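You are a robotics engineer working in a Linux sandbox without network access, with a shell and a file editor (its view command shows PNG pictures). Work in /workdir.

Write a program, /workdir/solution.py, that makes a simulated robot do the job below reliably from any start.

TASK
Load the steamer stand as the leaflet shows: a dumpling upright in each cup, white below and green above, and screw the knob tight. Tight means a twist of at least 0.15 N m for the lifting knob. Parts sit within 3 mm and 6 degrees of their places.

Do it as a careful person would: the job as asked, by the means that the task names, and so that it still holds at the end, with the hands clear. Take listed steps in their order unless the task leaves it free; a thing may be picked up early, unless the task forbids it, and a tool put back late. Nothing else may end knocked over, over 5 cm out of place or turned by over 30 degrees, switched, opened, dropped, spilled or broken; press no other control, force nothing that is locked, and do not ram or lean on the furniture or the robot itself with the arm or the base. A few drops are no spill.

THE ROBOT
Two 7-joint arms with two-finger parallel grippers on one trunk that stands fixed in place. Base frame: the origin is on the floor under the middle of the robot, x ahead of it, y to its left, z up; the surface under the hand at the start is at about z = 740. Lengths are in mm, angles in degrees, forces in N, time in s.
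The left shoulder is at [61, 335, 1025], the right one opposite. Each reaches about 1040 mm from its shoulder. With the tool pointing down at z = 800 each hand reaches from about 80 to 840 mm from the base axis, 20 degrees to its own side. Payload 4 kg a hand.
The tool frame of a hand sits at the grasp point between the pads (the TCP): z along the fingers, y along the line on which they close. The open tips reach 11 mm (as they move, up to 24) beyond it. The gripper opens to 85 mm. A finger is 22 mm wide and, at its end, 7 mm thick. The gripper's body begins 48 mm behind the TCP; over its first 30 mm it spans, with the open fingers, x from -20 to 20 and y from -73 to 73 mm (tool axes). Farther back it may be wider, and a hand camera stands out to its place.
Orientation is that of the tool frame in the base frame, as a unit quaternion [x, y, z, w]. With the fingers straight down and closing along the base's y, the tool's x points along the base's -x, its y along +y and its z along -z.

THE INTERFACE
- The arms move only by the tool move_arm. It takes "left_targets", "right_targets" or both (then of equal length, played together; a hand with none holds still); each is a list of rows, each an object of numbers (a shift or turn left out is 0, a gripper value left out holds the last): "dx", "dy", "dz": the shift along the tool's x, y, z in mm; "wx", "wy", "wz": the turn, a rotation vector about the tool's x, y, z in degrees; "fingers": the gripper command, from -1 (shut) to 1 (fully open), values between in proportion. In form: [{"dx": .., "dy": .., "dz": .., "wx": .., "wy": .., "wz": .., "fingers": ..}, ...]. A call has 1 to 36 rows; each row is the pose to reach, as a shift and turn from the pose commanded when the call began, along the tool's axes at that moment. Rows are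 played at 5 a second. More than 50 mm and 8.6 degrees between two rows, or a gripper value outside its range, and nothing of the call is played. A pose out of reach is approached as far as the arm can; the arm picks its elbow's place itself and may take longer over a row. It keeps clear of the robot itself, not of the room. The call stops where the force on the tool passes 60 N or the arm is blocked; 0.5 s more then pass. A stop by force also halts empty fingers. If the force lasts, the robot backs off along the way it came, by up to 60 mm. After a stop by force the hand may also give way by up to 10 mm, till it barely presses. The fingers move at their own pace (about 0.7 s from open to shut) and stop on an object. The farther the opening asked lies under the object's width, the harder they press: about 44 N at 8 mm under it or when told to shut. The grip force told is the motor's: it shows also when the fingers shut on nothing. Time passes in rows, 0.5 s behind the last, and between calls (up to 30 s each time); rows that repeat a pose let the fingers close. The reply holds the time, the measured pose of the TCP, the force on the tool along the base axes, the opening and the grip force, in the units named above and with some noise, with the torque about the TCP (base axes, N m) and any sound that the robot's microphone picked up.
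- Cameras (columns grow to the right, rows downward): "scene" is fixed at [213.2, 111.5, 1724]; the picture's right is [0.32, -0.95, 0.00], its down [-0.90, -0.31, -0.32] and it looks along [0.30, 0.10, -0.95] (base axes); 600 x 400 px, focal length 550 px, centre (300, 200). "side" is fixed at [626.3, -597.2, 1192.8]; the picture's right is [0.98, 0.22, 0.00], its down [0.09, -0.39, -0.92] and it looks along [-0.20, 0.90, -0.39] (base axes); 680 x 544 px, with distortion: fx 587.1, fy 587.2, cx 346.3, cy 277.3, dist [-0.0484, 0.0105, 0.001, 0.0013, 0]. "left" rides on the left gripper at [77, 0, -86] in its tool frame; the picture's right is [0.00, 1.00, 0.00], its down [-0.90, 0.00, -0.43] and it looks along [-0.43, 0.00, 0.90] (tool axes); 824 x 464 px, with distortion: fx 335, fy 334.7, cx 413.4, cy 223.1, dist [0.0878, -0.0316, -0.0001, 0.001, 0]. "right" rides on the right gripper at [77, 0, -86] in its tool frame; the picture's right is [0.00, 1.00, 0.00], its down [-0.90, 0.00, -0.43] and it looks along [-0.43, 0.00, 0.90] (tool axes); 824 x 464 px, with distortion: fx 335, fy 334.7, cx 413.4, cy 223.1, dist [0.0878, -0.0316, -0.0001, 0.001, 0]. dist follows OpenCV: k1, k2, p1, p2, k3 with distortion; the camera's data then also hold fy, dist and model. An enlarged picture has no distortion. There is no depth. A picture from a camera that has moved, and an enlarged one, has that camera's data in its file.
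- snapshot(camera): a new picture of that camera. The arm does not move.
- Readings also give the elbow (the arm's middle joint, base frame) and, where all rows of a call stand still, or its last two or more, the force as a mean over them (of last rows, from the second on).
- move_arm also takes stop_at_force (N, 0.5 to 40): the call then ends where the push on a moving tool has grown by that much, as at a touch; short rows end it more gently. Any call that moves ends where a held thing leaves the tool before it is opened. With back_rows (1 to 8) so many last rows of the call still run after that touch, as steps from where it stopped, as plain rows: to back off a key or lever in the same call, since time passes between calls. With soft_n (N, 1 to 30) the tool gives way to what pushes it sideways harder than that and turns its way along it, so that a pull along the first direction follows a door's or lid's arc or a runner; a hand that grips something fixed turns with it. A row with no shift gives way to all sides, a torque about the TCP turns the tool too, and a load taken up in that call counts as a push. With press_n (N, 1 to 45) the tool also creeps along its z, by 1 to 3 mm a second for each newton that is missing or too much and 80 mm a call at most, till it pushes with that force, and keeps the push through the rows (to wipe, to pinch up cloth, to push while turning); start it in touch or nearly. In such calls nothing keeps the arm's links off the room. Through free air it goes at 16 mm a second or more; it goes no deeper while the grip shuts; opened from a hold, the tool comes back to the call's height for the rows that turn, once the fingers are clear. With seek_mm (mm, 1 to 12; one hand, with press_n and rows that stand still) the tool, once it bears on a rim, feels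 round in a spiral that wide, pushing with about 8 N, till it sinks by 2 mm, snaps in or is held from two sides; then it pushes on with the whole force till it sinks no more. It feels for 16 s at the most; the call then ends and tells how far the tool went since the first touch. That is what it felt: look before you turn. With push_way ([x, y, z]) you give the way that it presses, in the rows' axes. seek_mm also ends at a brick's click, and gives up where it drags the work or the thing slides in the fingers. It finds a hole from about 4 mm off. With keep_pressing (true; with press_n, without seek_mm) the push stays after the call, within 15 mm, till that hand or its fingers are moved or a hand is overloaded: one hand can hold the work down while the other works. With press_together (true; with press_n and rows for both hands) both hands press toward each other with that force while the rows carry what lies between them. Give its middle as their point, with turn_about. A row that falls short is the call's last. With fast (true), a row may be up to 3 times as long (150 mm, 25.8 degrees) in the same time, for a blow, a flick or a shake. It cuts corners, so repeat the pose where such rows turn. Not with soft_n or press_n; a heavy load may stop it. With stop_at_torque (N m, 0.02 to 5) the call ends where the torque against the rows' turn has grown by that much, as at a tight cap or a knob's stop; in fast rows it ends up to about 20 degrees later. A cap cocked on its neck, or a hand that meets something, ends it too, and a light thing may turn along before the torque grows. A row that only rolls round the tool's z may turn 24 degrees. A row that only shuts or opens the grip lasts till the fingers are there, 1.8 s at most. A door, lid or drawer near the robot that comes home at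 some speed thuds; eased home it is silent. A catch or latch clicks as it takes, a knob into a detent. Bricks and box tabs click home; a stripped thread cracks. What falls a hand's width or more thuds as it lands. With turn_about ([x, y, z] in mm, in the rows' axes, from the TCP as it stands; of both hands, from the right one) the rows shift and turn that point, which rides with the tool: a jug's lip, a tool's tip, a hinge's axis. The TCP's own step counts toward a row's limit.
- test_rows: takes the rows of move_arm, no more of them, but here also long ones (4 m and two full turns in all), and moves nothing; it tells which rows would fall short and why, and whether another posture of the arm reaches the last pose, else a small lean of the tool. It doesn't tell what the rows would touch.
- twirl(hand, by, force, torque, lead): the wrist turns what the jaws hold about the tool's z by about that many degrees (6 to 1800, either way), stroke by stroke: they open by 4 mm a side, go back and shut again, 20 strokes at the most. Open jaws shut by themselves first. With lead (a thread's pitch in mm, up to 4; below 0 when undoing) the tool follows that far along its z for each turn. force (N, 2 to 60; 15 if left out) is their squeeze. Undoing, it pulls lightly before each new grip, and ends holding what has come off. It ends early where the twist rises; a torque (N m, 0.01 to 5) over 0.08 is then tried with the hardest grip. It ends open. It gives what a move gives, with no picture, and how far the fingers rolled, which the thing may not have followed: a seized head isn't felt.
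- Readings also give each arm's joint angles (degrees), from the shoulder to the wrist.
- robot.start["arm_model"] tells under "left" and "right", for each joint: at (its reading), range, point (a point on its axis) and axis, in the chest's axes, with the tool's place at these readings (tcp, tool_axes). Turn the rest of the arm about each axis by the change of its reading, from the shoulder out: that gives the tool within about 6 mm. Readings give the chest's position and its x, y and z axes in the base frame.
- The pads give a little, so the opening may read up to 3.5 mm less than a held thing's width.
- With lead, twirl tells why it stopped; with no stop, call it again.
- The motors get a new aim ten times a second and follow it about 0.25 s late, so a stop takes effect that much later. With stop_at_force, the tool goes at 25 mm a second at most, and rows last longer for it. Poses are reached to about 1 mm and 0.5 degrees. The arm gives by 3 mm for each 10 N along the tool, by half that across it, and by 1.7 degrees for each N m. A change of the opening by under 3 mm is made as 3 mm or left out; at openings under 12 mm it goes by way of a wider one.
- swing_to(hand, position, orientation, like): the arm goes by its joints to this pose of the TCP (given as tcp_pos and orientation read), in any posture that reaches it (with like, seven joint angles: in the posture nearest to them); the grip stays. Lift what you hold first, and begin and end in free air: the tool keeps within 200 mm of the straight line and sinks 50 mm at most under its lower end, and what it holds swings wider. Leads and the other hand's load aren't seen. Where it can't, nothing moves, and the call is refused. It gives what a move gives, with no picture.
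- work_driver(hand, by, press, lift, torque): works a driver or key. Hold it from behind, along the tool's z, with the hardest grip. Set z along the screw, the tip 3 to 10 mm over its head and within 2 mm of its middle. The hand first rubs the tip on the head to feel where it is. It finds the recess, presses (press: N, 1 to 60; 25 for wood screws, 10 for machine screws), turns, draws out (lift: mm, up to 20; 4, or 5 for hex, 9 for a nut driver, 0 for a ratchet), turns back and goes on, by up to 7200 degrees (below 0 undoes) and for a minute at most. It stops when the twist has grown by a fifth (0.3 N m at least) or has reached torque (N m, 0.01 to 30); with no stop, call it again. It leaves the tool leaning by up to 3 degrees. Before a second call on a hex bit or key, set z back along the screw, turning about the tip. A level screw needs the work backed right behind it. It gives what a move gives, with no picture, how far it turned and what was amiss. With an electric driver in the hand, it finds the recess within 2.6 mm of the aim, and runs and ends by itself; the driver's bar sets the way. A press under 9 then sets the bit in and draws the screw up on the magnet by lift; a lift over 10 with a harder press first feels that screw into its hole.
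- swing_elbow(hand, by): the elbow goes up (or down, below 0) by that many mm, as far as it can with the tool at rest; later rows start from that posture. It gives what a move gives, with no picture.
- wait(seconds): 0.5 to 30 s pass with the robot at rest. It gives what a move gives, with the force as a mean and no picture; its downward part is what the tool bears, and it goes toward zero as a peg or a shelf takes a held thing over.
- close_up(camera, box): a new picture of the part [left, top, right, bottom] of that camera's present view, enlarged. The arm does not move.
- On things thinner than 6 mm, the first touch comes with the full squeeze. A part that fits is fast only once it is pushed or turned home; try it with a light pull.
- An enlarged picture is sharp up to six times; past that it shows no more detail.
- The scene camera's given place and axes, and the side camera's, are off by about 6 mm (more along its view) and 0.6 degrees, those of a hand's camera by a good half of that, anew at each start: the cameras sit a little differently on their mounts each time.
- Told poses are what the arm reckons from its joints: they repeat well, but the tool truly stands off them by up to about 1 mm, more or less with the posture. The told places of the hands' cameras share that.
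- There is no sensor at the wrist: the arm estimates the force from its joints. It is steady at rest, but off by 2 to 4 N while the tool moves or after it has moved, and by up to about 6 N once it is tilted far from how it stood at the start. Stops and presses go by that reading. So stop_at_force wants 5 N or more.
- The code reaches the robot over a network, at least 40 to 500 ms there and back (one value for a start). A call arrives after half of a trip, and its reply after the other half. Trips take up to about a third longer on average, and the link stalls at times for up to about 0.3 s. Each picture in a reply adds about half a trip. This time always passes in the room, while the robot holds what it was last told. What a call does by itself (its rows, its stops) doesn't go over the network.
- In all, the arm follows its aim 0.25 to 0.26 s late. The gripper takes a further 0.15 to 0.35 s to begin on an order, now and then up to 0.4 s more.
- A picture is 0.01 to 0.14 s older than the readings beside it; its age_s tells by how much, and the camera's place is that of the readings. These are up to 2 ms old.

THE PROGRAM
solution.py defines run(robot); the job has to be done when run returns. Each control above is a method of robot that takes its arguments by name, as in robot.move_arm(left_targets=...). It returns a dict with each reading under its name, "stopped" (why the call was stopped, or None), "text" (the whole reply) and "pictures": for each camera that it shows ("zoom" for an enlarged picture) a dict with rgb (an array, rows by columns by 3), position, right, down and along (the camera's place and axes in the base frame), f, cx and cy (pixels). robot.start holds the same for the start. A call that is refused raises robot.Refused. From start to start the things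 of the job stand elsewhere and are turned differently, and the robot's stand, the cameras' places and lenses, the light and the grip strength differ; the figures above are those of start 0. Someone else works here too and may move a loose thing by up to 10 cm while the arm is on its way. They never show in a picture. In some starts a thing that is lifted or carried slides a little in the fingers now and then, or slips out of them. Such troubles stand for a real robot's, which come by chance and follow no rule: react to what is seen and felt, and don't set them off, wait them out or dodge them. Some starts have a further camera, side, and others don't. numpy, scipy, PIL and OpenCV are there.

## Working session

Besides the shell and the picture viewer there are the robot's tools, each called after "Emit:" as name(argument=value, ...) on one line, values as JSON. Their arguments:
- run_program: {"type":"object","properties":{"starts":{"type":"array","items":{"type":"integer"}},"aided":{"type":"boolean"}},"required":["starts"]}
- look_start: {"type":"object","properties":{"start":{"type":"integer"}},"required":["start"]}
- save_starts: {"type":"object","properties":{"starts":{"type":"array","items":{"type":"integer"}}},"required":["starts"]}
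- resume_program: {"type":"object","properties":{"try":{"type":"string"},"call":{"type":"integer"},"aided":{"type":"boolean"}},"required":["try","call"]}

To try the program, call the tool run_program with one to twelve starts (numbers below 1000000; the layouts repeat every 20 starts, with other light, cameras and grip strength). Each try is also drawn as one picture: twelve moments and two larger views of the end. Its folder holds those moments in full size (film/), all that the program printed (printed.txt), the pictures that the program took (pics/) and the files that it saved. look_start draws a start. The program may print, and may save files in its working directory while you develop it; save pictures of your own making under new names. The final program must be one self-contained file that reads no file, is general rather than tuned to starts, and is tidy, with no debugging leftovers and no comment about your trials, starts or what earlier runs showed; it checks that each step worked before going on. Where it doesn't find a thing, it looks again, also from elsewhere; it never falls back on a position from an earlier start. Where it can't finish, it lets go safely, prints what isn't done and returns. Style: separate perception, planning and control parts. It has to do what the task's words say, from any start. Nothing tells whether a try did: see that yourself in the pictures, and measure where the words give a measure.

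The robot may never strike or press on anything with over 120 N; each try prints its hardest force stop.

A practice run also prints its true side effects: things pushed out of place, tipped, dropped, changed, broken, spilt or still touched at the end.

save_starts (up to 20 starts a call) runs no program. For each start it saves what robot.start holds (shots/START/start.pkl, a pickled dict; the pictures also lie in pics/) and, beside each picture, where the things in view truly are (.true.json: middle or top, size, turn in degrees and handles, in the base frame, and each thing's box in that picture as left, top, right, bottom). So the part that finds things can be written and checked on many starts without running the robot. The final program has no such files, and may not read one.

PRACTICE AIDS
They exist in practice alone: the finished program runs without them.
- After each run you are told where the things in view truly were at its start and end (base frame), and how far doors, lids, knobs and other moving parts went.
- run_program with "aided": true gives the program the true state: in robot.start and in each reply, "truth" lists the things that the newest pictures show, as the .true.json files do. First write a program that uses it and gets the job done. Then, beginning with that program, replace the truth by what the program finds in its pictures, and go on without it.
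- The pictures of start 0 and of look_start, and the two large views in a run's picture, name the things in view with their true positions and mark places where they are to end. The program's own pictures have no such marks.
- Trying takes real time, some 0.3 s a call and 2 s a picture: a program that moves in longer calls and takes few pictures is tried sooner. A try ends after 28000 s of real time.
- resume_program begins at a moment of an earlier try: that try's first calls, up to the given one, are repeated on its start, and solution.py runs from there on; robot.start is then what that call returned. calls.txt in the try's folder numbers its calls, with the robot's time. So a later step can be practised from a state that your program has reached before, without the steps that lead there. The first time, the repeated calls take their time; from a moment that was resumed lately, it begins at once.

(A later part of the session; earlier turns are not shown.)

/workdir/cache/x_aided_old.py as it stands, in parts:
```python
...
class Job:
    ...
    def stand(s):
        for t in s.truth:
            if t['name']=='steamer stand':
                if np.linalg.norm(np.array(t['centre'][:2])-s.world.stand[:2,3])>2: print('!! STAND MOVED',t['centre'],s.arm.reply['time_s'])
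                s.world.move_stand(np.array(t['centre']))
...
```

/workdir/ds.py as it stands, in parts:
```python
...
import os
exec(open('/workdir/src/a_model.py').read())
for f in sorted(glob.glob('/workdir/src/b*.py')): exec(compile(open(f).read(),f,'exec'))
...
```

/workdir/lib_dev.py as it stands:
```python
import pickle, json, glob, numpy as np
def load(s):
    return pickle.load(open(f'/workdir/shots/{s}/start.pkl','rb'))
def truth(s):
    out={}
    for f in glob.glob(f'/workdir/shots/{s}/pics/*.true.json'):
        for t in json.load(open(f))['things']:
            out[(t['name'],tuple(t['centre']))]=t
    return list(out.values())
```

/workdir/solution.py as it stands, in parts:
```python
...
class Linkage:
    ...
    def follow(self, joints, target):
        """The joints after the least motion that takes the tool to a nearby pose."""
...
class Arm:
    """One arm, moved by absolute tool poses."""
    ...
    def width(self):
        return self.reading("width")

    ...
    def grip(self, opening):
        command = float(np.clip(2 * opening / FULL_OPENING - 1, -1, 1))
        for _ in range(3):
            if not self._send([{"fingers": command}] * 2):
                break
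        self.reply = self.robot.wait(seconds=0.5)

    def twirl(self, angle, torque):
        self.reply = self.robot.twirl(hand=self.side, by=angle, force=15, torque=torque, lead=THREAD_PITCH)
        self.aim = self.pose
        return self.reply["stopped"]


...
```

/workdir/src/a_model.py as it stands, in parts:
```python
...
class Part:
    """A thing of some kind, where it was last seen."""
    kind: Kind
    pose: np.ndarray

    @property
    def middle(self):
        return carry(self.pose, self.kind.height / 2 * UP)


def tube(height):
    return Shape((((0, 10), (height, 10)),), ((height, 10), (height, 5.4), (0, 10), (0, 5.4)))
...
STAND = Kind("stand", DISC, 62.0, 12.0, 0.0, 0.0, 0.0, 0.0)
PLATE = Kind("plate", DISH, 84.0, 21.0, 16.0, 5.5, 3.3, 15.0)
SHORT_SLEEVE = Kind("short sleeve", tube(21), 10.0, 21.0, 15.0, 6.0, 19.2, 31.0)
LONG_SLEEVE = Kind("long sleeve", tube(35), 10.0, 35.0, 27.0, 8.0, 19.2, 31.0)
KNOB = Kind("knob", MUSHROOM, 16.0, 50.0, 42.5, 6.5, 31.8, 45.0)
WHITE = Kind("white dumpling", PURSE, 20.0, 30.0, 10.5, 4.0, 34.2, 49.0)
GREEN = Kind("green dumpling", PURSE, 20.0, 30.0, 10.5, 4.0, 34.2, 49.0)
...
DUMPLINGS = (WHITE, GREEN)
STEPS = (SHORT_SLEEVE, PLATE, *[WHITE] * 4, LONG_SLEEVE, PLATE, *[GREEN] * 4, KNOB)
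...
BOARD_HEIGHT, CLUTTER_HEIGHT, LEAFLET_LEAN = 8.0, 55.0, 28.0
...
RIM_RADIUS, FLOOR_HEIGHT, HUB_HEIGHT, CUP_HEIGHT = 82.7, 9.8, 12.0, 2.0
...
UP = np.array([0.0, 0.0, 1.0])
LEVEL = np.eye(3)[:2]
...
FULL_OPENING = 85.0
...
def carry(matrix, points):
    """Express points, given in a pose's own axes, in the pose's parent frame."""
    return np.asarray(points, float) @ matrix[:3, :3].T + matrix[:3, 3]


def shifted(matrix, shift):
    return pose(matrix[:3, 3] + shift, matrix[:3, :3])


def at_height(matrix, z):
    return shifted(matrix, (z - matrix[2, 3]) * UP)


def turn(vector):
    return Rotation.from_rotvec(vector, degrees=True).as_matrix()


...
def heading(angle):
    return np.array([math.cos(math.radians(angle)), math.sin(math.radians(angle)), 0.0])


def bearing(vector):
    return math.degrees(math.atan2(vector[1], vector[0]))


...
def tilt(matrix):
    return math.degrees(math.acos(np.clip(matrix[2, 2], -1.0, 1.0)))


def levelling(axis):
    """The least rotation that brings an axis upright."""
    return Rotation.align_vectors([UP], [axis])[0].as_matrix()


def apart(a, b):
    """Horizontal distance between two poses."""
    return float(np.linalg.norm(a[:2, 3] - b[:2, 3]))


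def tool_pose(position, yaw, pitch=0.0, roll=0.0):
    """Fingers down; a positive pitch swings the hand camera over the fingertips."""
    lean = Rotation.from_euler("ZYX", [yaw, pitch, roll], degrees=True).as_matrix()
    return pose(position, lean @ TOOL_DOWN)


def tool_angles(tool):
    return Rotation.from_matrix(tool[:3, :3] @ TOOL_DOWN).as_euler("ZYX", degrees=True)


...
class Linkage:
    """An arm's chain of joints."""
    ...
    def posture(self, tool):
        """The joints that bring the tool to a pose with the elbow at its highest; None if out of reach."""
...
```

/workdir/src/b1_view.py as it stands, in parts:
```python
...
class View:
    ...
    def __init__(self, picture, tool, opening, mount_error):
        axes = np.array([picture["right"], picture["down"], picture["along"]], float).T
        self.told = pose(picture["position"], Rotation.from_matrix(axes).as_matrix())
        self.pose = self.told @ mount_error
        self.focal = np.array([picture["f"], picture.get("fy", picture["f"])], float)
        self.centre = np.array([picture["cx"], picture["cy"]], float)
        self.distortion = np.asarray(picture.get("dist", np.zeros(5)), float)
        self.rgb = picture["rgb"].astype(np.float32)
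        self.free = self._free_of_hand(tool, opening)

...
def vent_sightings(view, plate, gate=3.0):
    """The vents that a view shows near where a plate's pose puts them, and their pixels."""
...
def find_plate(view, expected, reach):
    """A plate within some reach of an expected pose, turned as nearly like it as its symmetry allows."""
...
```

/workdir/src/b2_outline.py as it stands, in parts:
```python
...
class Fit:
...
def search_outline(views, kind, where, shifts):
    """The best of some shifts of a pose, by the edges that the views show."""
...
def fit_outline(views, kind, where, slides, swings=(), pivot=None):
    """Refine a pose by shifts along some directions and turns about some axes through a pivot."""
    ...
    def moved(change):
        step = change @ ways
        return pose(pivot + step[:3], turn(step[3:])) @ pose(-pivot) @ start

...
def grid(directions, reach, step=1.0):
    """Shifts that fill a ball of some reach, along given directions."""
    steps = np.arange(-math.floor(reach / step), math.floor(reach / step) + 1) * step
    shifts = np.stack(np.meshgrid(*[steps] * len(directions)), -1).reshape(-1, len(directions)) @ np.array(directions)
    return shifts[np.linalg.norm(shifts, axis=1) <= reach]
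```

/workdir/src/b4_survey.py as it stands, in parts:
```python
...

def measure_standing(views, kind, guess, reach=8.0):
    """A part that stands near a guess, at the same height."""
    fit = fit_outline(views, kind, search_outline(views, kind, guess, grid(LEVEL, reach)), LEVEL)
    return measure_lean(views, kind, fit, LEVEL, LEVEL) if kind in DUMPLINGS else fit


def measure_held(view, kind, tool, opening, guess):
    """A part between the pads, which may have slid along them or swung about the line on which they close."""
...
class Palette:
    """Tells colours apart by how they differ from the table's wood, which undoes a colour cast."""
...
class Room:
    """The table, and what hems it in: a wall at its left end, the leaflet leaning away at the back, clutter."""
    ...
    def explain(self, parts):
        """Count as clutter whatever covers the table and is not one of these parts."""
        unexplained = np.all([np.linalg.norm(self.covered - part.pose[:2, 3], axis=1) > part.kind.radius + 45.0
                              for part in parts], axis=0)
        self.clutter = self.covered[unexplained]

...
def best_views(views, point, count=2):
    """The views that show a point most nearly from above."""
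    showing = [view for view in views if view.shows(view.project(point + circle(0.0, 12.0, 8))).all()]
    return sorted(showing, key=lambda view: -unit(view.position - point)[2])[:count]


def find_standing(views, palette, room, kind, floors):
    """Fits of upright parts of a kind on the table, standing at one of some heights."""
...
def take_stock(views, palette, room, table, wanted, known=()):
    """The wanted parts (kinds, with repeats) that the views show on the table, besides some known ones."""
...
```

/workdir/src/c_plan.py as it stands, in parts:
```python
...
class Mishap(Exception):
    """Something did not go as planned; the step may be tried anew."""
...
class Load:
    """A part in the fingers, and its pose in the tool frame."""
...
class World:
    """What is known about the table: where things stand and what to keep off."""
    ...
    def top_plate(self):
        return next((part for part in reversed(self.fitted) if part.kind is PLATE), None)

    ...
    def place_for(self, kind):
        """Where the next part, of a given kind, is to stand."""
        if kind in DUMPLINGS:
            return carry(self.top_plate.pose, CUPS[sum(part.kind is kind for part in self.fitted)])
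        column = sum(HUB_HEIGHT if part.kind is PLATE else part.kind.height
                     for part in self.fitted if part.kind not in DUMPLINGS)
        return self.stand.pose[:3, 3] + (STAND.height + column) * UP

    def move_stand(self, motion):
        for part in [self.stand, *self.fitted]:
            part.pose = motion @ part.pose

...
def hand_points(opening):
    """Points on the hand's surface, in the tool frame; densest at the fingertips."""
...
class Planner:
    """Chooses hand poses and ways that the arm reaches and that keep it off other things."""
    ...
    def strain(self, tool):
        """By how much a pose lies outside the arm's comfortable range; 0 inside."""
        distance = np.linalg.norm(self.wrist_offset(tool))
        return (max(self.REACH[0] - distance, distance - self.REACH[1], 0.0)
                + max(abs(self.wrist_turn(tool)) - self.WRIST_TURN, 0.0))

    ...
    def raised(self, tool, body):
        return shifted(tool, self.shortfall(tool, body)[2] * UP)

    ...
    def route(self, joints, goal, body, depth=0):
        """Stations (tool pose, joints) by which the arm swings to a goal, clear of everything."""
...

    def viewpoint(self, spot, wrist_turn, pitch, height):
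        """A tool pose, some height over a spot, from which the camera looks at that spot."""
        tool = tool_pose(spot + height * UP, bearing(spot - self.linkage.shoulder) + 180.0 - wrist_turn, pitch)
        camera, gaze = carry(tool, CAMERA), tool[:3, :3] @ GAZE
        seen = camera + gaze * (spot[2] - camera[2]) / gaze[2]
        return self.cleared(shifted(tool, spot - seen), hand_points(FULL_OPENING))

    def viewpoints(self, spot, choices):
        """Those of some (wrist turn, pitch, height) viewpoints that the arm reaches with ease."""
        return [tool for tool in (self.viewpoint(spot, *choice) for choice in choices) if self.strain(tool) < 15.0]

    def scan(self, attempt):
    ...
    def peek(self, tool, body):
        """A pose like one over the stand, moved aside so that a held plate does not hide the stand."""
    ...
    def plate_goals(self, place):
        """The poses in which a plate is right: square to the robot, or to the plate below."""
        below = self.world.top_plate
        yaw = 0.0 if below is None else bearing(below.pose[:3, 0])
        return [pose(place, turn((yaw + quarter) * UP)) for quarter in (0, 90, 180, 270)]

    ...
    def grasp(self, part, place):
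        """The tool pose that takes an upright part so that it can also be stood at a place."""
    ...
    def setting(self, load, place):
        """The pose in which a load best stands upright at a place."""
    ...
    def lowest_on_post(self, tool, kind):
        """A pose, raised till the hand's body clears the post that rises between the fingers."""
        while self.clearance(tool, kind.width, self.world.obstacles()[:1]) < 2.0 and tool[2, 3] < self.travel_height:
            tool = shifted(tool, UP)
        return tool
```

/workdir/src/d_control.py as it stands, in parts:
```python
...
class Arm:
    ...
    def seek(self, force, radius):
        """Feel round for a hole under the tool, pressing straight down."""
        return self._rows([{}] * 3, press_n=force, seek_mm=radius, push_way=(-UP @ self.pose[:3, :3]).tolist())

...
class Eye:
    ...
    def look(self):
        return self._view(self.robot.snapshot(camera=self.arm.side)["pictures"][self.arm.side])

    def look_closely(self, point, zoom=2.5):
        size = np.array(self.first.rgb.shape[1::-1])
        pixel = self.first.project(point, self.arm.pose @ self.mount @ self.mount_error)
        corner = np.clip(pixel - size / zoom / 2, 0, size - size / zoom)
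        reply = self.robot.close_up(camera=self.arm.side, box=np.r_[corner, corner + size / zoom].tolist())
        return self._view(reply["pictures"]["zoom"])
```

```bash
cd /workdir && python - <<'EOF'
p='src/c_plan.py'; s=open(p).read()
s=s.replace('''    def viewpoint(self, spot, wrist_turn, pitch, height):''','''    def viewpoint(self, spot, body, wrist_turn, pitch, height):''')
s=s.replace("shifted(tool, spot - seen), hand_points(FULL_OPENING))","shifted(tool, spot - seen), body)")
s=s.replace('''    def viewpoints(self, spot, choices):
        """Those of some (wrist turn, pitch, height) viewpoints that the arm reaches with ease."""
        return [tool for tool in (self.viewpoint(spot, *choice) for choice in choices) if self.strain(tool) < 15.0]
''','''    def viewpoints(self, spot, body, choices):
        """Those of some (wrist turn, pitch, height) viewpoints that the arm reaches with ease."""
        tools = [self.viewpoint(spot, body, *choice) for choice in choices]
        return [tool for tool in tools if self.strain(tool) < 20.0]
''')
open(p,'w').write(s)
p='src/b1_view.py'; s=open(p).read()
s=s.replace('''        self.pose = self.told @ mount_error
''','''        self.mount_error = mount_error
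''')
s=s.replace('''    @property
    def position(self):''','''    @property
    def pose(self):
        return self.told @ self.mount_error

    @property
    def position(self):''')
open(p,'w').write(s)
p='src/b4_survey.py'; s=open(p).read()
s=s.replace('''def measure_standing(views, kind, guess, reach=8.0):
    """A part that stands near a guess, at the same height."""
    fit = fit_outline(views, kind, search_outline(views, kind, guess, grid(LEVEL, reach)), LEVEL)
''','''def measure_standing(views, kind, guess, floors=()):
    """A part that stands near a guess, at the same height or at that of a floor that suits it better."""
    fit = fit_outline(views, kind, search_outline(views, kind, guess, grid(LEVEL, 8.0)), LEVEL)
    if floors:
        free = fit_outline(views, kind, fit_outline(views, kind, fit.pose, np.eye(3)).pose, np.eye(3)).pose
        floor = min([guess[2, 3], *floors], key=lambda floor: abs(floor - free[2, 3]))
        if abs(floor - guess[2, 3]) > 3.0:
            fit = max(fit, fit_outline(views, kind, at_height(free, floor), LEVEL), key=lambda fit: fit.support)
''')
open(p,'w').write(s)
EOF
cat > src/e_job.py <<'EOF'


class Hand:
    """The working hand: moves that keep to the plan and watch over the load."""

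    def __init__(self, arm, eye, plan):
        self.arm, self.eye, self.plan, self.load = arm, eye, plan, None

    @property
    def body(self):
        """Points on the hand and its load, in the tool frame."""
        hand = hand_points(round(self.arm.width))
        return hand if self.load is None else np.vstack([hand, self.load.points])

    @property
    def load_pose(self):
        return self.arm.pose @ self.load.held

    def _see_through(self, motion):
        """Make a motion, going on after a false alarm about the load."""
        for _ in range(4):
            stopped = motion()
            if not stopped:
                return
            if self.load is None or "held thing" not in stopped:
                break
            self.check_load()
        raise Mishap(stopped)

    def move(self, target, step=10.0):
        self._see_through(lambda: self.arm.move(target, step))

    def feel(self, target, step, force):
        """Creep towards a pose till something is touched; tell how far off it the tool has stayed."""
        stopped = self.arm.move(target, step, stop_at_force=force)
        if stopped and self.load is not None and "held thing" in stopped:
            self.check_load()
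        return float(np.linalg.norm(self.arm.pose[:3, 3] - target[:3, 3]))

    def lower(self, target):
        """Go down to a pose that should be free, without pressing on anything that is in the way."""
        left = math.inf
        for _ in range(5):
            before, left = left, self.feel(target, 5.0, 7.0)
            if left < 1.5:
                return
            if left > before - 1.5:
                break
        raise Mishap("something is in the hand's way")

    def rise(self):
        target = self.plan.raised(self.arm.pose, self.body)
        if target[2, 3] > self.arm.pose[2, 3] + 2.0:
            self.move(target)

    def go(self, goal):
        """Go up, and across to a pose or to the lowest one over it at which the hand may travel."""
        self.rise()
        goal = self.plan.raised(goal, self.body)
        distance, angle = difference(self.arm.pose, goal)
        if distance > 20.0 or angle > 5.0:
            for station in self.plan.route(self.arm.joints, goal, self.body):
                self._see_through(lambda: self.arm.swing(*station))
        elif distance > 1.0 or angle > 0.5:
            self.move(goal)
        distance, angle = difference(self.arm.pose, goal)
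        if distance > 5.0 or angle > 3.0:
            raise Mishap("the arm did not get there")

    def look_from(self, tool):
        self.go(tool)
        return self.eye.look()

    def grips(self, kind):
        """Whether the fingers feel something of about a kind's width."""
        return self.arm.squeeze > 0.5 and self.arm.width > 0.5 * kind.width

    def close_on(self, part):
        """Grip a part; soft ones by stages, so that the fingers do not dent them."""
        kind, held = part.kind, np.linalg.inv(self.arm.pose) @ part.pose
        for opening in (kind.width + 6.8, kind.width + 3.4, kind.width) if kind in DUMPLINGS else (0.0,):
            self.arm.grip(opening)
        if not self.grips(kind):
            self.arm.grip(kind.opening)
            raise Mishap(f"the fingers missed the {kind.name}")
        if kind is not PLATE:
            held[1, 3] -= carry(held, kind.pinch_height * UP)[1]
        self.load = Load(part, held)

    def check_load(self):
        """Measure how the load sits in the fingers, if it is still there."""
        kind, tool, guess, found = self.load.part.kind, self.arm.pose, self.load_pose, None
        if kind is PLATE and self.grips(kind):
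            found = find_plate(self.eye.look(), guess, 30.0)
        elif kind in DUMPLINGS or self.grips(kind):
            view = self.eye.look_closely(carry(guess, kind.height / 2 * UP))
            fit = measure_held(view, kind, tool, self.arm.width, guess)
            found = fit.pose if fit.support > 0.45 else None
        if found is None and self.grips(kind):
            raise Mishap(f"the {kind.name} sits askew in the fingers")
        if found is None:
            self.load = None
            raise Mishap(f"the {kind.name} slipped out of the fingers")
        distance, angle = difference(guess, found, axis_only=True)
        if kind not in DUMPLINGS or distance > 1.5 or angle > 3.5:
            self.load.held = np.linalg.inv(tool) @ found

    def release(self):
        """Let go of the load, which is then expected where the fingers held it."""
        part = self.load.part
        part.pose, self.load = self.load_pose, None
        self.arm.grip(part.kind.opening - 3.0 * (part.kind in DUMPLINGS))


# =============================================================================
# The job
# =============================================================================


class Job:
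    """The leaflet's steps, each looked over before the next begins."""

    ATTEMPTS = 6
    CALIBRATION_VIEWS = ((45, 0, 150), (45, 25, 130), (-45, -10, 150), (-45, 25, 190), (-130, 25, 130), (-130, 0, 150))
    SEARCH_VIEWS = ((0, 10, 200), (90, 10, 200), (-90, 10, 200), (45, 0, 260))
    TIGHTENING_TORQUE = 0.25

    def __init__(self, robot):
        self.arm, self.idle_arm = Arm(robot, "left"), Arm(robot, "right")
        self.eye = Eye(robot, self.arm)
        self.palette = Palette(self.eye.first)
        self.world = World(Room([self.eye.first], self.palette))
        self.plan = Planner(self.world, self.arm.linkage)
        self.hand = Hand(self.arm, self.eye, self.plan)
        self.tight = False

    @property
    def remaining(self):
        return STEPS[len(self.world.fitted):]

    def run(self):
        self.park_idle_arm()
        self.insist(self.survey)
        while self.remaining:
            self.insist(self.fit_next)
        self.insist(self.tighten)

    def insist(self, step):
        """Try a step till it works, for so many attempts."""
        for attempt in range(self.ATTEMPTS):
            try:
                return step(attempt)
            except Mishap as mishap:
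                print(f"Trouble: {mishap}.")
        raise Mishap("the step would not work")

    def park_idle_arm(self):
        """Swing the other hand out to its own side, where it is in the way of nothing."""
        tool, shoulder = self.idle_arm.pose, self.idle_arm.linkage.shoulder
        swing = -15.0 - bearing(tool[:3, 3] - shoulder)
        parked = tool_pose(shoulder + 430.0 * heading(-15.0) + 50.0 * UP, tool_angles(tool)[0] + swing)
        if swing < -10.0:
            self.idle_arm.swing(parked, self.idle_arm.linkage.posture(parked))

    # ----- Finding things -----

    def scan(self, attempt):
        self.hand.rise()
        self.arm.grip(FULL_OPENING)
        return [self.hand.look_from(tool) for tool in self.plan.scan(attempt)]

    def survey(self, attempt):
        """Look the table over, calibrate the camera on a plate, and find all the parts."""
        world, views = self.world, self.scan(attempt)
        plates = take_stock(views, self.palette, Room(views, self.palette), world.table, [PLATE] * 2)
        if not plates:
            raise Mishap("no plate is to be seen")
        self.calibrate(min(plates, key=lambda plate: plate.pose[1, 3]).pose)
        for view in views:
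            view.mount_error = self.eye.mount_error
        world.room = Room(views, self.palette)
        parts = take_stock(views, self.palette, world.room, world.table, (STAND, *STEPS))
        world.stand = next((part for part in parts if part.kind is STAND), None)
        if world.stand is None:
            raise Mishap("the stand is not to be seen")
        world.loose = [part for part in parts if part is not world.stand]
        world.room.explain(parts)

    def calibrate(self, plate):
        sightings = []
        for tool in self.plan.viewpoints(plate[:3, 3], self.hand.body, self.CALIBRATION_VIEWS):
            view = self.hand.look_from(tool)
            found = find_plate(view, plate, 25.0)
            if found is not None:
                sightings.append((view, *vent_sightings(view, found)))
        if len(sightings) < 4:
            raise Mishap("the plate to calibrate on is not to be seen")
        error, plate, misfit = calibrate(sightings, plate)
        if np.percentile(np.abs(misfit), 90) > 0.6:
            raise Mishap("the views of the plate do not agree")
        self.eye.mount_error, self.world.table = error, plate[2, 3]

    def restock(self, attempt):
        """Look the table over anew for the parts that are still to be fitted."""
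        world, views = self.world, self.scan(attempt)
        self.check_stand(best_views(views, world.stand.middle)[0])
        world.loose = take_stock(views, self.palette, world.room, world.table, self.remaining,
                                 [world.stand, *world.fitted])

    def check_stand(self, view):
        """Follow the stand by its top plate or its disc; if it is not where it was, look for it."""
        world = self.world
        mark = world.top_plate or world.stand
        found = self.sight(mark, view)
        for tool in self.plan.viewpoints(mark.middle, self.hand.body, self.SEARCH_VIEWS) if found is None else ():
            view = self.hand.look_from(tool)
            if mark.kind is PLATE:
                found = find_plate(view, mark.pose, 130.0)
            else:
                fits = find_standing([view], self.palette, world.room, STAND, [world.table])
                found = next((fit.pose for fit in fits if fit.support > 0.5), None)
            if found is not None:
                break
        if found is None:
            raise Mishap("the stand is not to be seen")
        found = pose((*found[:2, 3], mark.pose[2, 3]), turn(bearing(found[:3, 0]) * UP))
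        world.move_stand(found @ np.linalg.inv(pose(mark.pose[:3, 3], turn(bearing(mark.pose[:3, 0]) * UP))))

    def sight(self, part, view=None, floors=()):
        """A part's pose in a view or in a new picture, if it is about where it is expected."""
        if part.kind is PLATE:
            return find_plate(view or self.eye.look(), part.pose, 25.0)
        fit = measure_standing([view or self.eye.look_closely(part.middle)], part.kind, part.pose, floors)
        return fit.pose if fit.support > 0.45 else None

    def locate(self, part):
        """Bring a loose part's pose up to date, and tell how the part has moved."""
        found = self.sight(part, floors=[self.world.table, self.world.table + BOARD_HEIGHT])
        if found is None:
            self.world.loose.remove(part)
            raise Mishap(f"the {part.kind.name} is not where it was")
        old, part.pose = Part(part.kind, part.pose), found
        return found @ np.linalg.inv(old.pose) if part.kind is PLATE else pose(part.middle - old.middle)

    # ----- The steps -----

    def fit_next(self, attempt):
        kind, world = self.remaining[0], self.world
        if self.hand.load is None:
            if attempt or not any(part.kind is kind for part in world.loose):
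                self.restock(attempt)
            self.take(self.choose(kind))
        part = self.hand.load.part
        if kind in DUMPLINGS:
            self.set_in_cup()
        else:
            self.thread()
        if kind is not KNOB:
            self.hand.release()
            self.inspect(part)
        world.loose.remove(part)
        world.fitted.append(part)
        print(f"The {kind.name} is in place.")

    def choose(self, kind):
        """The left plate goes first; of other parts, the one nearest to the stand."""
        parts = [part for part in self.world.loose if part.kind is kind]
        if not parts:
            raise Mishap(f"no {kind.name} is to be seen")
        return min(parts, key=lambda part: -part.pose[1, 3] if kind is PLATE else apart(part.pose, self.world.stand.pose))

    def take(self, part):
        self.hand.rise()
        self.arm.grip(part.kind.opening)
        for _ in range(3):
            tool = self.plan.grasp(part, self.world.place_for(part.kind))
            self.hand.go(tool)
            planned, tool = tool, self.locate(part) @ tool
            if difference(planned, tool)[0] < 5.0:
                break
        self.hand.go(tool)
        self.hand.lower(tool)
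        if part.kind is not PLATE:
            tool = self.locate(part) @ tool
            if difference(self.arm.pose, tool)[0] > 1.2:
                self.hand.lower(tool)
        self.hand.close_on(part)
        self.hand.rise()
        self.hand.check_load()

    def bring_over(self):
        """Bring the load over its place, both freshly measured; give the pose that the load is to have there."""
        hand, kind = self.hand, self.hand.load.part.kind
        for _ in range(3):
            goal = self.plan.setting(hand.load, self.world.place_for(kind))
            tool = self.plan.raised(goal @ np.linalg.inv(hand.load.held), hand.body)
            self.check_stand(hand.look_from(self.plan.peek(tool, hand.body) if kind is PLATE else tool))
            place = self.world.place_for(kind)
            if np.linalg.norm(place - goal[:3, 3]) > 6.0:
                continue
            if kind is PLATE:
                goal = min(self.plan.plate_goals(place), key=lambda other: difference(other, goal)[1])
                hand.go(goal @ np.linalg.inv(hand.load.held))
            hand.check_load()
            if kind is not PLATE:
                goal = pose(place, levelling(hand.load_pose[:3, 2]) @ hand.load_pose[:3, :3])
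            if difference(hand.load_pose, goal)[1] < 6.0:
                return goal
        raise Mishap(f"the {kind.name} does not keep still over its place")

    def set_in_cup(self):
        hand, goal = self.hand, self.bring_over()
        tool = goal @ np.linalg.inv(hand.load.held)
        fingertips = carry(tool, hand_points(hand.load.part.kind.width))[:, 2].min()
        tool = shifted(tool, max(0.7, self.world.top_plate.pose[2, 3] + FLOOR_HEIGHT + 1.0 - fingertips) * UP)
        hand.go(tool)
        hand.lower(tool)

    def thread(self):
        """Lower the load over the post, as far as its seat or as the hand can follow."""
        hand, goal = self.hand, self.bring_over()
        kind, tip = hand.load.part.kind, self.world.post_top
        seated = goal @ np.linalg.inv(hand.load.held)
        end = self.plan.lowest_on_post(shifted(seated, -1.5 * UP), kind)
        hand.go(seated)
        hand.lower(shifted(seated, (tip + 5.0 - goal[2, 3]) * UP))
        for force in (6.0, 6.0, 9.0):
            left = hand.feel(end, 3.0, force)
            if abs(hand.load_pose[2, 3] - tip) < 3.5:
                self.arm.seek(8.0, 4.0)
                end = at_height(self.arm.pose, end[2, 3])
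            elif left < (12.0 if kind is KNOB else 4.0):
                break
        if hand.load_pose[2, 3] > tip - 3.5:
            raise Mishap(f"the {kind.name} does not go over the post")

    def inspect(self, part):
        """See that a part that was let go sits in its place."""
        self.hand.rise()
        view = self.eye.look()
        self.check_stand(view) if part.kind is not PLATE else None
        place = self.world.place_for(part.kind)
        part.pose = at_height(part.pose, place[2])
        found = self.sight(part, view if part.kind is PLATE else None)
        if found is None:
            self.world.loose.remove(part)
            raise Mishap(f"the {part.kind.name} is not in its place")
        part.pose = found
        off = np.linalg.norm(found[:3, 3] - place)
        askew = min(difference(goal, found)[1] for goal in self.plan.plate_goals(place)) if part.kind is PLATE else tilt(found)
        print(f"   off {off:.1f} askew {askew:.1f}")

    def tighten(self, attempt):
        for _ in range(5):
            stopped = self.arm.twirl(1080, self.TIGHTENING_TORQUE)
            print("   twirl", stopped, self.arm.pose[:3, 3], self.arm.reply.get("fingers rolled"))
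            if stopped and "torque" in stopped:
                self.tight = True
                break
        knob = self.hand.load.part
        self.hand.release()
        self.hand.rise()
        view = self.eye.look_closely(knob.middle)
        fit = measure_standing([view], KNOB, knob.pose)
        print("   knob", fit.support, fit_outline([view], KNOB, fit.pose, np.eye(3)).pose[:3, 3])
        self.check_stand(self.eye.look())
        print("   yaw", bearing(self.world.top_plate.pose[:3, 0]))


def run(robot):
    job = Job(robot)
    try:
        job.run()
    except Mishap as mishap:
        print(f"Not done: {mishap}.")
EOF
python - <<'EOF'
p='/workdir/src/a_model.py'; s=open(p).read()
s=s.replace('''def tool_pose(position''','''def difference(a, b, axis_only=False):
    """The distance between two poses, and the angle between them or between their z axes."""
    change = np.linalg.inv(a) @ b
    angle = tilt(change) if axis_only else math.degrees(Rotation.from_matrix(change[:3, :3]).magnitude())
    return float(np.linalg.norm(change[:3, 3])), angle


def tool_pose(position''')
open(p,'w').write(s)
EOF
cat > src/x_dev.py <<'EOF'


# ---- development wrapper ----
import pickle, sys, traceback
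LOG = []
_NAMES={'steamer stand':STAND,'steamer plate':PLATE,'short sleeve':SHORT_SLEEVE,'long sleeve':LONG_SLEEVE,'lifting knob':KNOB,'white potato dumpling':WHITE,'green potato dumpling':GREEN}
class Spy:
    def __init__(s, robot): s.r=robot; s.start=robot.start; s.Refused=robot.Refused; s.state=robot.start; s.truth=robot.start.get('truth',[]); s.n=0; s.seen=[]
    def __getattr__(s, name):
        def call(**k):
            rep=getattr(s.r,name)(**k); s.n+=1
            if name in('snapshot','close_up'):
                p=dict(list(rep['pictures'].values())[0]); p['rgb']=cv2.imencode('.png',p['rgb'])[1]
                f=sys._getframe(2); tags=[]
                while f and len(tags)<4: tags.append(f.f_code.co_name); f=f.f_back
                s.truth=rep.get('truth',[])
                LOG.append(dict(tag='<'.join(tags),call=s.n,kind=(JOB.remaining or [KNOB])[0].name,err=JOB.eye.mount_error,pic=p,truth=s.truth,state={a:b for a,b in s.state.items() if a not in('pictures','truth','text','arm_model')}))
            else:
                s.state=rep
                if rep['stopped'] or rep.get('heard'): print(f"   #{s.n} t={rep['time_s']} {name} stop: {str(rep['stopped'])[:70]} | {rep.get('heard')} | tcp {rep['left_tcp_pos']} w {rep['left_width']} f {rep['left_grasp_force']} F {rep['left_contact_force']}")
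            return rep
        return call
def _truth(kind,p):
    c=[t for t in SPY.truth if _NAMES.get(t['name']) is kind]
    if not c or p is None: return None
    m=carry(p,UP*(53 if kind is STAND else kind.height/2)); t=min(c,key=lambda t:np.linalg.norm(t['centre']-m))
    return f"err {np.round(m-t['centre'],1)} tilt {tilt(p):.1f}/{t['tilt']}"
def _wrap(name,after):
    f=globals()[name]
    def g(*a,**k):
        r=f(*a,**k); after(r,*a,**k); return r
    globals()[name]=g
_who=lambda: sys._getframe(3).f_code.co_name+'<'+sys._getframe(4).f_code.co_name
_wrap('measure_standing',lambda r,v,kind,*a,**k: print(f"     #{SPY.n} standing {kind.name} {_who()} s={r.support:.2f} {_truth(kind,r.pose)}"))
_wrap('measure_held',lambda r,v,kind,T,w,g: print(f"     #{SPY.n} held {kind.name} s={r.support:.2f} w={w} f={JOB.arm.squeeze} slid {np.round((r.pose-g)[:3,3]@T[:3,:3],1)} {difference(g,r.pose,True)[1]:.1f} {_truth(kind,r.pose)}"))
_wrap('find_plate',lambda r,v,g,reach: print(f"     #{SPY.n} plate {_who()} {None if r is None else np.round(difference(g,r),1)} {_truth(PLATE,r)}"))
_wrap('take_stock',lambda r,*a,**k: print(f"     #{SPY.n} stock",[(p.kind.name[:5],*np.round(p.pose[:3,3]).astype(int).tolist()) for p in r]))
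_wrap('calibrate',lambda r,S,p: print(f"     calib {len(S)} {np.round(r[0][:3,3],1)} table {r[1][2,3]:.1f} res {np.percentile(np.abs(r[2]),90):.2f}"))
_init=Job.__init__
def _init2(s,robot):
    global JOB; JOB=s; _init(s,robot)
Job.__init__=_init2
_run=run
def run(robot):
    global SPY; SPY=Spy(robot)
    try: _run(SPY)
    except Exception: traceback.print_exc(file=sys.stdout)
    finally: pickle.dump(LOG,open('log.pkl','wb'))
    print('END',SPY.n,SPY.state['time_s']); print('.'*2500)
EOF
cat > build.sh <<'EOF'
#!/bin/bash
cd /workdir/src
if [ "$1" = final ]; then cat a_*.py b*.py c_*.py d_*.py e_*.py > ../solution.py; else cat a_*.py b*.py c_*.py d_*.py e_*.py x_dev.py > ../solution.py; fi
cd .. && python -c "import solution" && wc -l solution.py
EOF
chmod +x build.sh && ./build.sh && cat > t20.py <<'EOF'
from solution import *
import lib_dev as l, time
np.set_printoptions(suppress=True,linewidth=200,precision=1)
for s in range(20):
    st=l.load(s); K=Linkage(st,'right'); T=pose(st['right_tcp_pos'],Rotation.from_quat(st['right_orientation']).as_matrix())
    sw=-15-bearing(T[:3,3]-K.shoulder); P=tool_pose(K.shoulder+430*heading(-15)+50*UP,tool_angles(T)[0]+sw); t=time.time()
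    print(s,round(sw),np.array(st['right_joint angles']),K.posture(P),round(time.time()-t,3))
EOF
python t20.py
```

```text
1562 solution.py
0 -58 [ 37.8  17.4  -6.5  87.6   2.   75.1 135.5] [-14.   16.9   2.3  80.9  -0.7  82.2 137.8] 0.01
1 2 [  14.3   29.4   53.3   80.6  -23.5   81.5 -141.3] [ -14.7   16.7    1.6   81.2   -0.5   82.1 -161.6] 0.01
2 -63 [ 47.7  21.7   1.2  79.1  -0.4  79.2 133.4] [-13.6  17.    2.6  80.8  -0.8  82.2 133.5] 0.009
3 -60 [ 44.6  17.8   0.3  73.2  -0.1  89.  135.7] [-13.8  17.    2.5  80.9  -0.7  82.2 135.9] 0.009
4 -61 [ 44.4  18.7  -0.8  77.5   0.2  83.8 134.9] [-13.7  17.    2.5  80.9  -0.7  82.2 135.5] 0.009
5 -63 [ 45.2  23.7  -2.1  86.7   0.9  69.7 132.3] [-13.8  17.    2.5  80.9  -0.7  82.2 133.5] 0.01
6 -58 [ 42.4  14.7   0.9  76.   -0.4  89.3 138.3] [-13.8  17.    2.4  80.9  -0.7  82.2 138.3] 0.009
7 -63 [ 47.2  21.6   0.5  79.9  -0.2  78.3 133.4] [-13.7  17.    2.6  80.8  -0.8  82.2 133.6] 0.012
8 -47 [ 16.6  22.4 -23.   76.3   8.6  83.1 140.9] [-14.7  16.7   1.6  81.2  -0.5  82.1 148.9] 0.009
9 -48 [ 21.1  23.3 -17.4  78.9   6.9  78.8 141.5] [-14.5  16.8   1.7  81.1  -0.5  82.1 148.1] 0.009
10 -58 [ 37.5  16.6  -6.3  87.5   1.8  76.  136.1] [-14.   16.9   2.2  80.9  -0.6  82.2 138.2] 0.009
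11 -39 [  2.8  33.9 -38.7  70.   20.5  82.7 140.9] [-14.9  16.6   1.3  81.4  -0.4  82.  156.9] 0.009
12 11 [  -3.3   25.8   36.9   80.7  -15.5   78.5 -139.4] [ -15.    16.5    1.3   81.5   -0.4   82.  -152.7] 0.009
13 -62 [ 47.2  20.7   1.2  78.2  -0.5  81.  134. ] [-13.7  17.    2.6  80.9  -0.8  82.2 134. ] 0.009
14 -64 [ 49.4  23.2   1.4  75.5  -0.6  81.4 132. ] [-13.6  17.    2.7  80.8  -0.8  82.2 132. ] 0.008
15 -61 [ 44.6  19.3  -0.7  81.    0.2  79.7 134.8] [-13.7  17.    2.5  80.9  -0.7  82.2 135.4] 0.009
16 -59 [ 37.6  17.1  -6.8  86.3   2.   76.6 135.3] [-14.   16.9   2.2  80.9  -0.7  82.2 137.6] 0.009
17 -58 [ 36.2  16.7  -8.5  84.7   2.5  78.8 135.2] [-14.   16.9   2.2  81.   -0.6  82.1 137.9] 0.009
18 -43 [ 14.3  35.6 -26.6  64.2  15.2  83.4 141.7] [-14.7  16.7   1.6  81.2  -0.5  82.1 152.8] 0.009
19 -60 [ 44.5  17.4   0.5  73.7  -0.1  88.7 136. ] [-13.8  17.    2.5  80.9  -0.7  82.2 136.2] 0.009
```

Emit:
run_program(starts=[0,4], aided=true)

```text
start 0: the program ran to its end; ended at 434 s after 231 calls; force stops 0; side effects: none; picture: runs/016_start0/film.png
truly, at the start (base frame, mm): steamer stand middle [522.0, 164.0, 793.0], turned -86.0 degrees; short sleeve middle [408.0, 216.0, 758.0], turned -101.0 degrees; steamer plate middle [427.0, 378.0, 751.0], turned -93.0 degrees; white potato dumpling middle [581.0, 454.0, 763.0], turned -92.0 degrees; white potato dumpling middle [580.0, 398.0, 763.0], turned -55.0 degrees; white potato dumpling middle [578.0, 342.0, 763.0], turned -18.0 degrees; white potato dumpling middle [576.0, 286.0, 763.0], turned 19.0 degrees; long sleeve middle [396.0, 159.0, 765.0], turned -101.0 degrees; steamer plate middle [425.0, -53.0, 751.0], turned -93.0 degrees; green potato dumpling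 middle [584.0, 59.0, 763.0], turned -90.0 degrees; green potato dumpling middle [584.0, 3.0, 763.0], turned -53.0 degrees; green potato dumpling middle [584.0, -53.0, 763.0], turned -16.0 degrees; green potato dumpling middle [584.0, -109.0, 763.0], turned 21.0 degrees; lifting knob middle [385.0, 102.0, 773.0], turned -101.0 degrees; white dumpling board middle [579.0, 370.0, 744.0], turned -92.0 degrees; peg board middle [396.0, 159.0, 750.0], turned -101.0 degrees
truly, at the end (base frame, mm): steamer stand middle [522.0, 164.0, 793.0], turned -86.0 degrees; short sleeve middle [522.0, 165.0, 763.0], turned -109.0 degrees; steamer plate middle [522.0, 164.0, 785.0], turned -90.0 degrees; white potato dumpling middle [558.0, 130.0, 815.0], turned -79.0 degrees; white potato dumpling middle [556.0, 129.0, 785.0], turned -159.0 degrees; white potato dumpling middle [488.0, 128.0, 791.0], turned -31.0 degrees; white potato dumpling middle [556.0, 196.0, 792.0], turned 2.0 degrees; long sleeve middle [396.0, 159.0, 765.0], turned -101.0 degrees; steamer plate middle [425.0, -53.0, 751.0], turned -93.0 degrees; green potato dumpling middle [584.0, 59.0, 763.0], turned -90.0 degrees; green potato dumpling middle [584.0, 3.0, 763.0], turned -53.0 degrees; green potato dumpling middle [584.0, -53.0, 763.0], turned -16.0 degrees; green potato dumpling middle [584.0, -109.0, 763.0], turned 21.0 degrees; lifting knob middle [385.0, 102.0, 773.0], turned -101.0 degrees; three well tin middle [410.0, -265.0, 764.0], turned -90.0 degrees; quartered tin middle [575.0, -275.0, 764.0], turned -90.0 degrees
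................................................................................................................................................................................................................................................................................................................................................................................................................................................................................................................................................................................................................................................................................................................................................................................................................................................................................................................................................................................................................................................................................................................................................................................................................................................................................................................................................................................................................................................................................................................................................................................................................................................................................................................................................................................................................................................................................................................................................................................................................................................................................................................................................................................................................................................................................................................................................................................................................................................................................................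...................................................................................................

start 4: the program ran to its end; ended at 311 s after 163 calls; force stops 0; side effects: st white is still touched; picture: runs/016_start4/film.png
truly, at the start (base frame, mm): steamer stand middle [535.0, 165.0, 793.0], turned -90.0 degrees; short sleeve middle [361.0, 158.0, 758.0], turned -95.0 degrees; steamer plate middle [411.0, 391.0, 751.0], turned -103.0 degrees; white potato dumpling middle [573.0, 470.0, 763.0], turned -90.0 degrees; white potato dumpling middle [573.0, 414.0, 763.0], turned -53.0 degrees; white potato dumpling middle [572.0, 358.0, 763.0], turned -16.0 degrees; white potato dumpling middle [572.0, 302.0, 763.0], turned 21.0 degrees; long sleeve middle [356.0, 100.0, 765.0], turned -95.0 degrees; steamer plate middle [400.0, -91.0, 751.0], turned -90.0 degrees; green potato dumpling middle [585.0, 17.0, 763.0], turned -99.0 degrees; green potato dumpling middle [577.0, -38.0, 763.0], turned -62.0 degrees; green potato dumpling middle [568.0, -94.0, 763.0], turned -25.0 degrees; green potato dumpling middle [559.0, -149.0, 763.0], turned 12.0 degrees; lifting knob middle [350.0, 43.0, 773.0], turned -95.0 degrees; peg board middle [356.0, 100.0, 750.0], turned -95.0 degrees; green dumpling board middle [572.0, -66.0, 744.0], turned -99.0 degrees
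truly, at the end (base frame, mm): steamer stand middle [535.0, 165.0, 793.0], turned -90.0 degrees; short sleeve middle [535.0, 166.0, 762.0], turned -72.0 degrees; steamer plate middle [536.0, 165.0, 783.0], turned -90.0 degrees; white potato dumpling middle [534.0, 322.0, 903.0], turned -46.0 degrees; white potato dumpling middle [570.0, 131.0, 790.0], turned -37.0 degrees; white potato dumpling middle [500.0, 132.0, 790.0], turned -30.0 degrees; white potato dumpling middle [570.0, 200.0, 790.0], turned 125.0 degrees; long sleeve middle [356.0, 100.0, 765.0], turned -95.0 degrees; steamer plate middle [400.0, -91.0, 751.0], turned -90.0 degrees; green potato dumpling middle [585.0, 17.0, 763.0], turned -99.0 degrees; green potato dumpling middle [577.0, -38.0, 763.0], turned -62.0 degrees; green potato dumpling middle [568.0, -94.0, 763.0], turned -25.0 degrees; green potato dumpling middle [559.0, -149.0, 763.0], turned 12.0 degrees; lifting knob middle [350.0, 43.0, 773.0], turned -95.0 degrees; white dumpling board middle [573.0, 386.0, 744.0], turned -90.0 degrees; steamer stand leaflet middle [745.0, 126.0, 873.0], turned -89.0 degrees
....................................................................................................................................................................................................................................................................................................................................................................................................................................................................................................................................................................................................................................................................................................................................................................................................................................................................................................................................................................................................................................................................................................................................................................................................................................................................................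...............................................................................................................................................................................................................................................................................................................................................................................................................................................................................................................................................................................................................................................................................................................................................................................................................................................................................................................................................................................................................................................................................................................................................................................................................................................................................................................
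```

```bash
cd /workdir && cut -c1-260 runs/016_start0/printed.txt | grep -v '^\.\.\.' | head -120
```

```text
     #15 stock [('plate', 425, 377, 739), ('plate', 424, -54, 739)]
     #17 plate calibrate<survey [0.5 0.1] err [-1.3 -0.3 -1.8] tilt 0.1/0
     #19 plate calibrate<survey [0.1 0.1] err [-1.3 -0.6 -1.5] tilt 0.2/0
     #22 plate calibrate<survey [1.7 0.3] err [ 0.1 -1.6 -1.7] tilt 0.2/0
     #24 plate calibrate<survey [2.6 0.3] err [ 1.  -1.9 -1.4] tilt 0.2/0
     #26 plate calibrate<survey [3.7 0.5] err [ 2.1  0.5 -1.3] tilt 0.3/0
     #28 plate calibrate<survey [3.3 0.5] err [ 1.9 -0.1 -1.8] tilt 0.3/0
     calib 6 [-0.8  0.1 -1.2] table 740.1 res 0.20
     #28 stock [('plate', 427, 378, 740), ('plate', 426, -53, 741), ('white', 580, 398, 748), ('white', 578, 342, 748), ('white', 577, 286, 748), ('green', 584, 3, 748), ('green', 584, -109, 748), ('stand', 522, 164, 740), ('green', 584, -53, 748), ('white', 5
     #33 standing short sleeve sight<locate s=0.65 err [-0.3 -0.2  0.6] tilt 0.0/0
     #35 standing short sleeve sight<locate s=0.79 err [ 0.  -0.6  0.6] tilt 0.0/0
     #39 held short sleeve s=0.75 w=19.6 f=43.6 slid [-0.7 -0.2 -0.5] 0.3 err [ 0.7  0.3 -0.2] tilt 0.2/0
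     #41 standing stand sight<check_stand s=0.76 err [0.3 0.5 0.1] tilt 0.0/0
     #42 held short sleeve s=0.78 w=19.6 f=43.8 slid [-0.1 -0.  -0.5] 0.0 err [ 0.3 -0.2  0.2] tilt 0.1/0
     #48 standing stand sight<check_stand s=0.81 err [0.3 0.4 0.1] tilt 0.0/0
     #49 standing short sleeve sight<inspect s=0.50 err [-0.2  0.4  0.6] tilt 0.1/0
   off 0.5 askew 0.1
The short sleeve is in place.
     #53 plate sight<locate [0.5 0.1] err [ 0.4 -0.4 -0.6] tilt 0.1/0
     #58 plate check_load<take [2.8 2.3] err [ 0.2 -0.   0. ] tilt 1.0/1
     #61 standing stand sight<check_stand s=0.76 err [0.4 0.7 0.1] tilt 0.0/0
     #63 plate check_load<bring_over [0.5 0.2] err [ 1.   0.2 -0. ] tilt 0.1/0
     #69 plate sight<inspect [0.5 0.2] err [ 0.4 -0.5  0.5] tilt 0.1/0
   off 0.2 askew 0.1
The plate is in place.
     #73 standing white dumpling sight<locate s=0.87 err [0.7 0.7 0.1] tilt 0.0/0
     #75 standing white dumpling sight<locate s=0.74 err [0.7 0.6 0.1] tilt 3.0/0
     #83 held white dumpling s=0.76 w=34.7 f=2.4 slid [-0.8  0.1  1.7] 0.0 err [-0.3  0.3 -0.7] tilt 3.1/0
     #85 plate sight<check_stand [0.6 0.2] err [0.4 0.1 0.3] tilt 0.2/0
     #86 held white dumpling s=0.70 w=34.7 f=2.1 slid [ 1.4 -0.1 -1.8] 0.0 err [0.3 0.3 0.3] tilt 0.1/3
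     #92 plate sight<check_stand [0.4 0.1] err [ 0.2 -0.2  0.6] tilt 0.1/0
     #93 standing white dumpling sight<inspect s=0.67 err [ 0.3 -0.3  0.1] tilt 1.5/0
   off 1.0 askew 1.5
The white dumpling is in place.
     #97 standing white dumpling sight<locate s=0.87 err [0.  0.5 0.1] tilt 2.4/0
     #99 standing white dumpling sight<locate s=0.75 err [0.1 0.3 0.1] tilt 2.4/0
     #107 held white dumpling s=0.78 w=34.4 f=1.7 slid [ 0.6  0.2 -0.7] 1.3 err [0.7 0.4 1.3] tilt 1.1/0
     #109 plate sight<check_stand [0.1 0.1] err [ 0.2 -0.3  0.5] tilt 0.0/0
     #110 held white dumpling s=0.68 w=34.4 f=2.6 slid [ 1.4 -0.  -1. ] 0.0 err [0.8 0.2 1.4] tilt 0.2/3
     #116 plate sight<check_stand [0.4 0.1] err [ 0.5 -0.4  0.4] tilt 0.0/0
     #117 standing white dumpling sight<inspect s=0.74 err [ 0.2 -0.1 -0. ] tilt 3.5/0
   off 1.2 askew 3.5
The white dumpling is in place.
     #121 standing white dumpling sight<locate s=0.86 err [-0.2  0.2  0.1] tilt 2.1/0
     #123 standing white dumpling sight<locate s=0.73 err [-0.   0.2  0.1] tilt 4.2/0
     #131 held white dumpling s=0.71 w=34.4 f=2.7 slid [0.  0.4 0.4] 0.0 err [0.2 0.3 0.1] tilt 4.4/0
     #133 plate sight<check_stand [0.3 0.2] err [ 0.6 -0.4  0.8] tilt 0.1/0
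     #134 held white dumpling s=0.64 w=34.4 f=2.6 slid [-0.5 -0.4  1.4] 0.0 err [ 0.3  0.4 -1. ] tilt 0.2/4
     #140 plate sight<check_stand [0.5 0.1] err [ 0.2 -0.5  0.8] tilt 0.1/0
     #141 standing white dumpling sight<inspect s=0.41 err [-1.7  1.1 -0.1] tilt 7.9/0
Trouble: the white dumpling is not in its place.
     #153 plate sight<check_stand [0.3 0.2] err [ 0.5 -0.5  0.5] tilt 0.2/0
     #153 stock [('plate', 425, -53, 740), ('white', 581, 454, 748), ('green', 584, -53, 748), ('green', 584, -109, 748), ('green', 585, 3, 748), ('green', 584, 59, 748), ('knob', 386, 102, 748), ('long ', 397, 159, 748)]
     #157 standing white dumpling sight<locate s=0.84 err [0.7 0.5 0.1] tilt 3.0/0
     #159 standing white dumpling sight<locate s=0.71 err [ 0.6 -0.2  0.1] tilt 6.3/0
     #167 held white dumpling s=0.68 w=34.4 f=3.6 slid [0.3 0.  0.4] 0.0 err [ 0.  -0.5  0.3] tilt 6.5/0
     #169 plate sight<check_stand [0.3 0.1] err [ 0.6 -0.2  0.6] tilt 0.0/0
     #170 held white dumpling s=0.65 w=34.4 f=2.7 slid [0.7 0.3 0.2] 0.0 err [ 0.6 -1.   0.9] tilt 0.2/6
   #171 t=330.2 move_arm stop: stopped in row 18 (left hand): the force on the tool changed by as muc | None | tcp [559.9, 127.0, 825.9] w 34.4 f 3.1 F [-0.9, -0.9, 1.2]
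     #177 plate sight<check_stand [3.2 2.8] err [ 1.   0.3 -4.7] tilt 2.8/8
     #178 standing white dumpling sight<inspect s=0.38 err [ 6.1 -5.6  4.8] tilt 19.4/8
Trouble: the white dumpling is not in its place.
     #191 plate sight<check_stand [1.6 7.7] err [ 0.7 -0.  -0.4] tilt 7.7/8
     #191 stock [('plate', 426, -53, 740), ('green', 584, -109, 748), ('green', 584, 3, 748), ('green', 584, -53, 748), ('green', 584, 59, 748), ('knob', 386, 102, 748), ('long ', 397, 159, 748)]
Trouble: no white dumpling is to be seen.
     #203 plate sight<check_stand [1.6 7.6] err [ 0.9 -0.1  0. ] tilt 7.7/8
     #203 stock [('plate', 426, -53, 741), ('green', 584, -53, 748), ('green', 584, 3, 748), ('green', 585, -109, 748), ('green', 584, 59, 748), ('knob', 386, 102, 748), ('long ', 397, 159, 748), ('white', 378, -231, 740)]
     #207 standing white dumpling sight<locate s=0.29 err [-100.3 -363.3  -28.3] tilt 28.6/8
Trouble: the white dumpling is not where it was.
     #219 plate sight<check_stand [6.  2.8] err [ 1.8 -3.6  2. ] tilt 0.7/8
     #219 stock [('plate', 425, -53, 740), ('green', 584, -109, 748), ('green', 585, -53, 748), ('green', 584, 59, 748), ('green', 585, 3, 748), ('knob', 386, 102, 748), ('long ', 397, 159, 748)]
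Trouble: no white dumpling is to be seen.
     #231 plate sight<check_stand [4.9 8. ] err [ 0.9 -0.3 -0.3] tilt 7.7/8
     #231 stock [('plate', 425, -53, 740), ('green', 584, -109, 748), ('green', 584, 3, 748), ('green', 584, -53, 748), ('green', 585, 58, 748), ('knob', 386, 102, 748), ('long ', 397, 159, 748)]
Trouble: no white dumpling is to be seen.
Not done: the step would not work.
END 231 433.9
```

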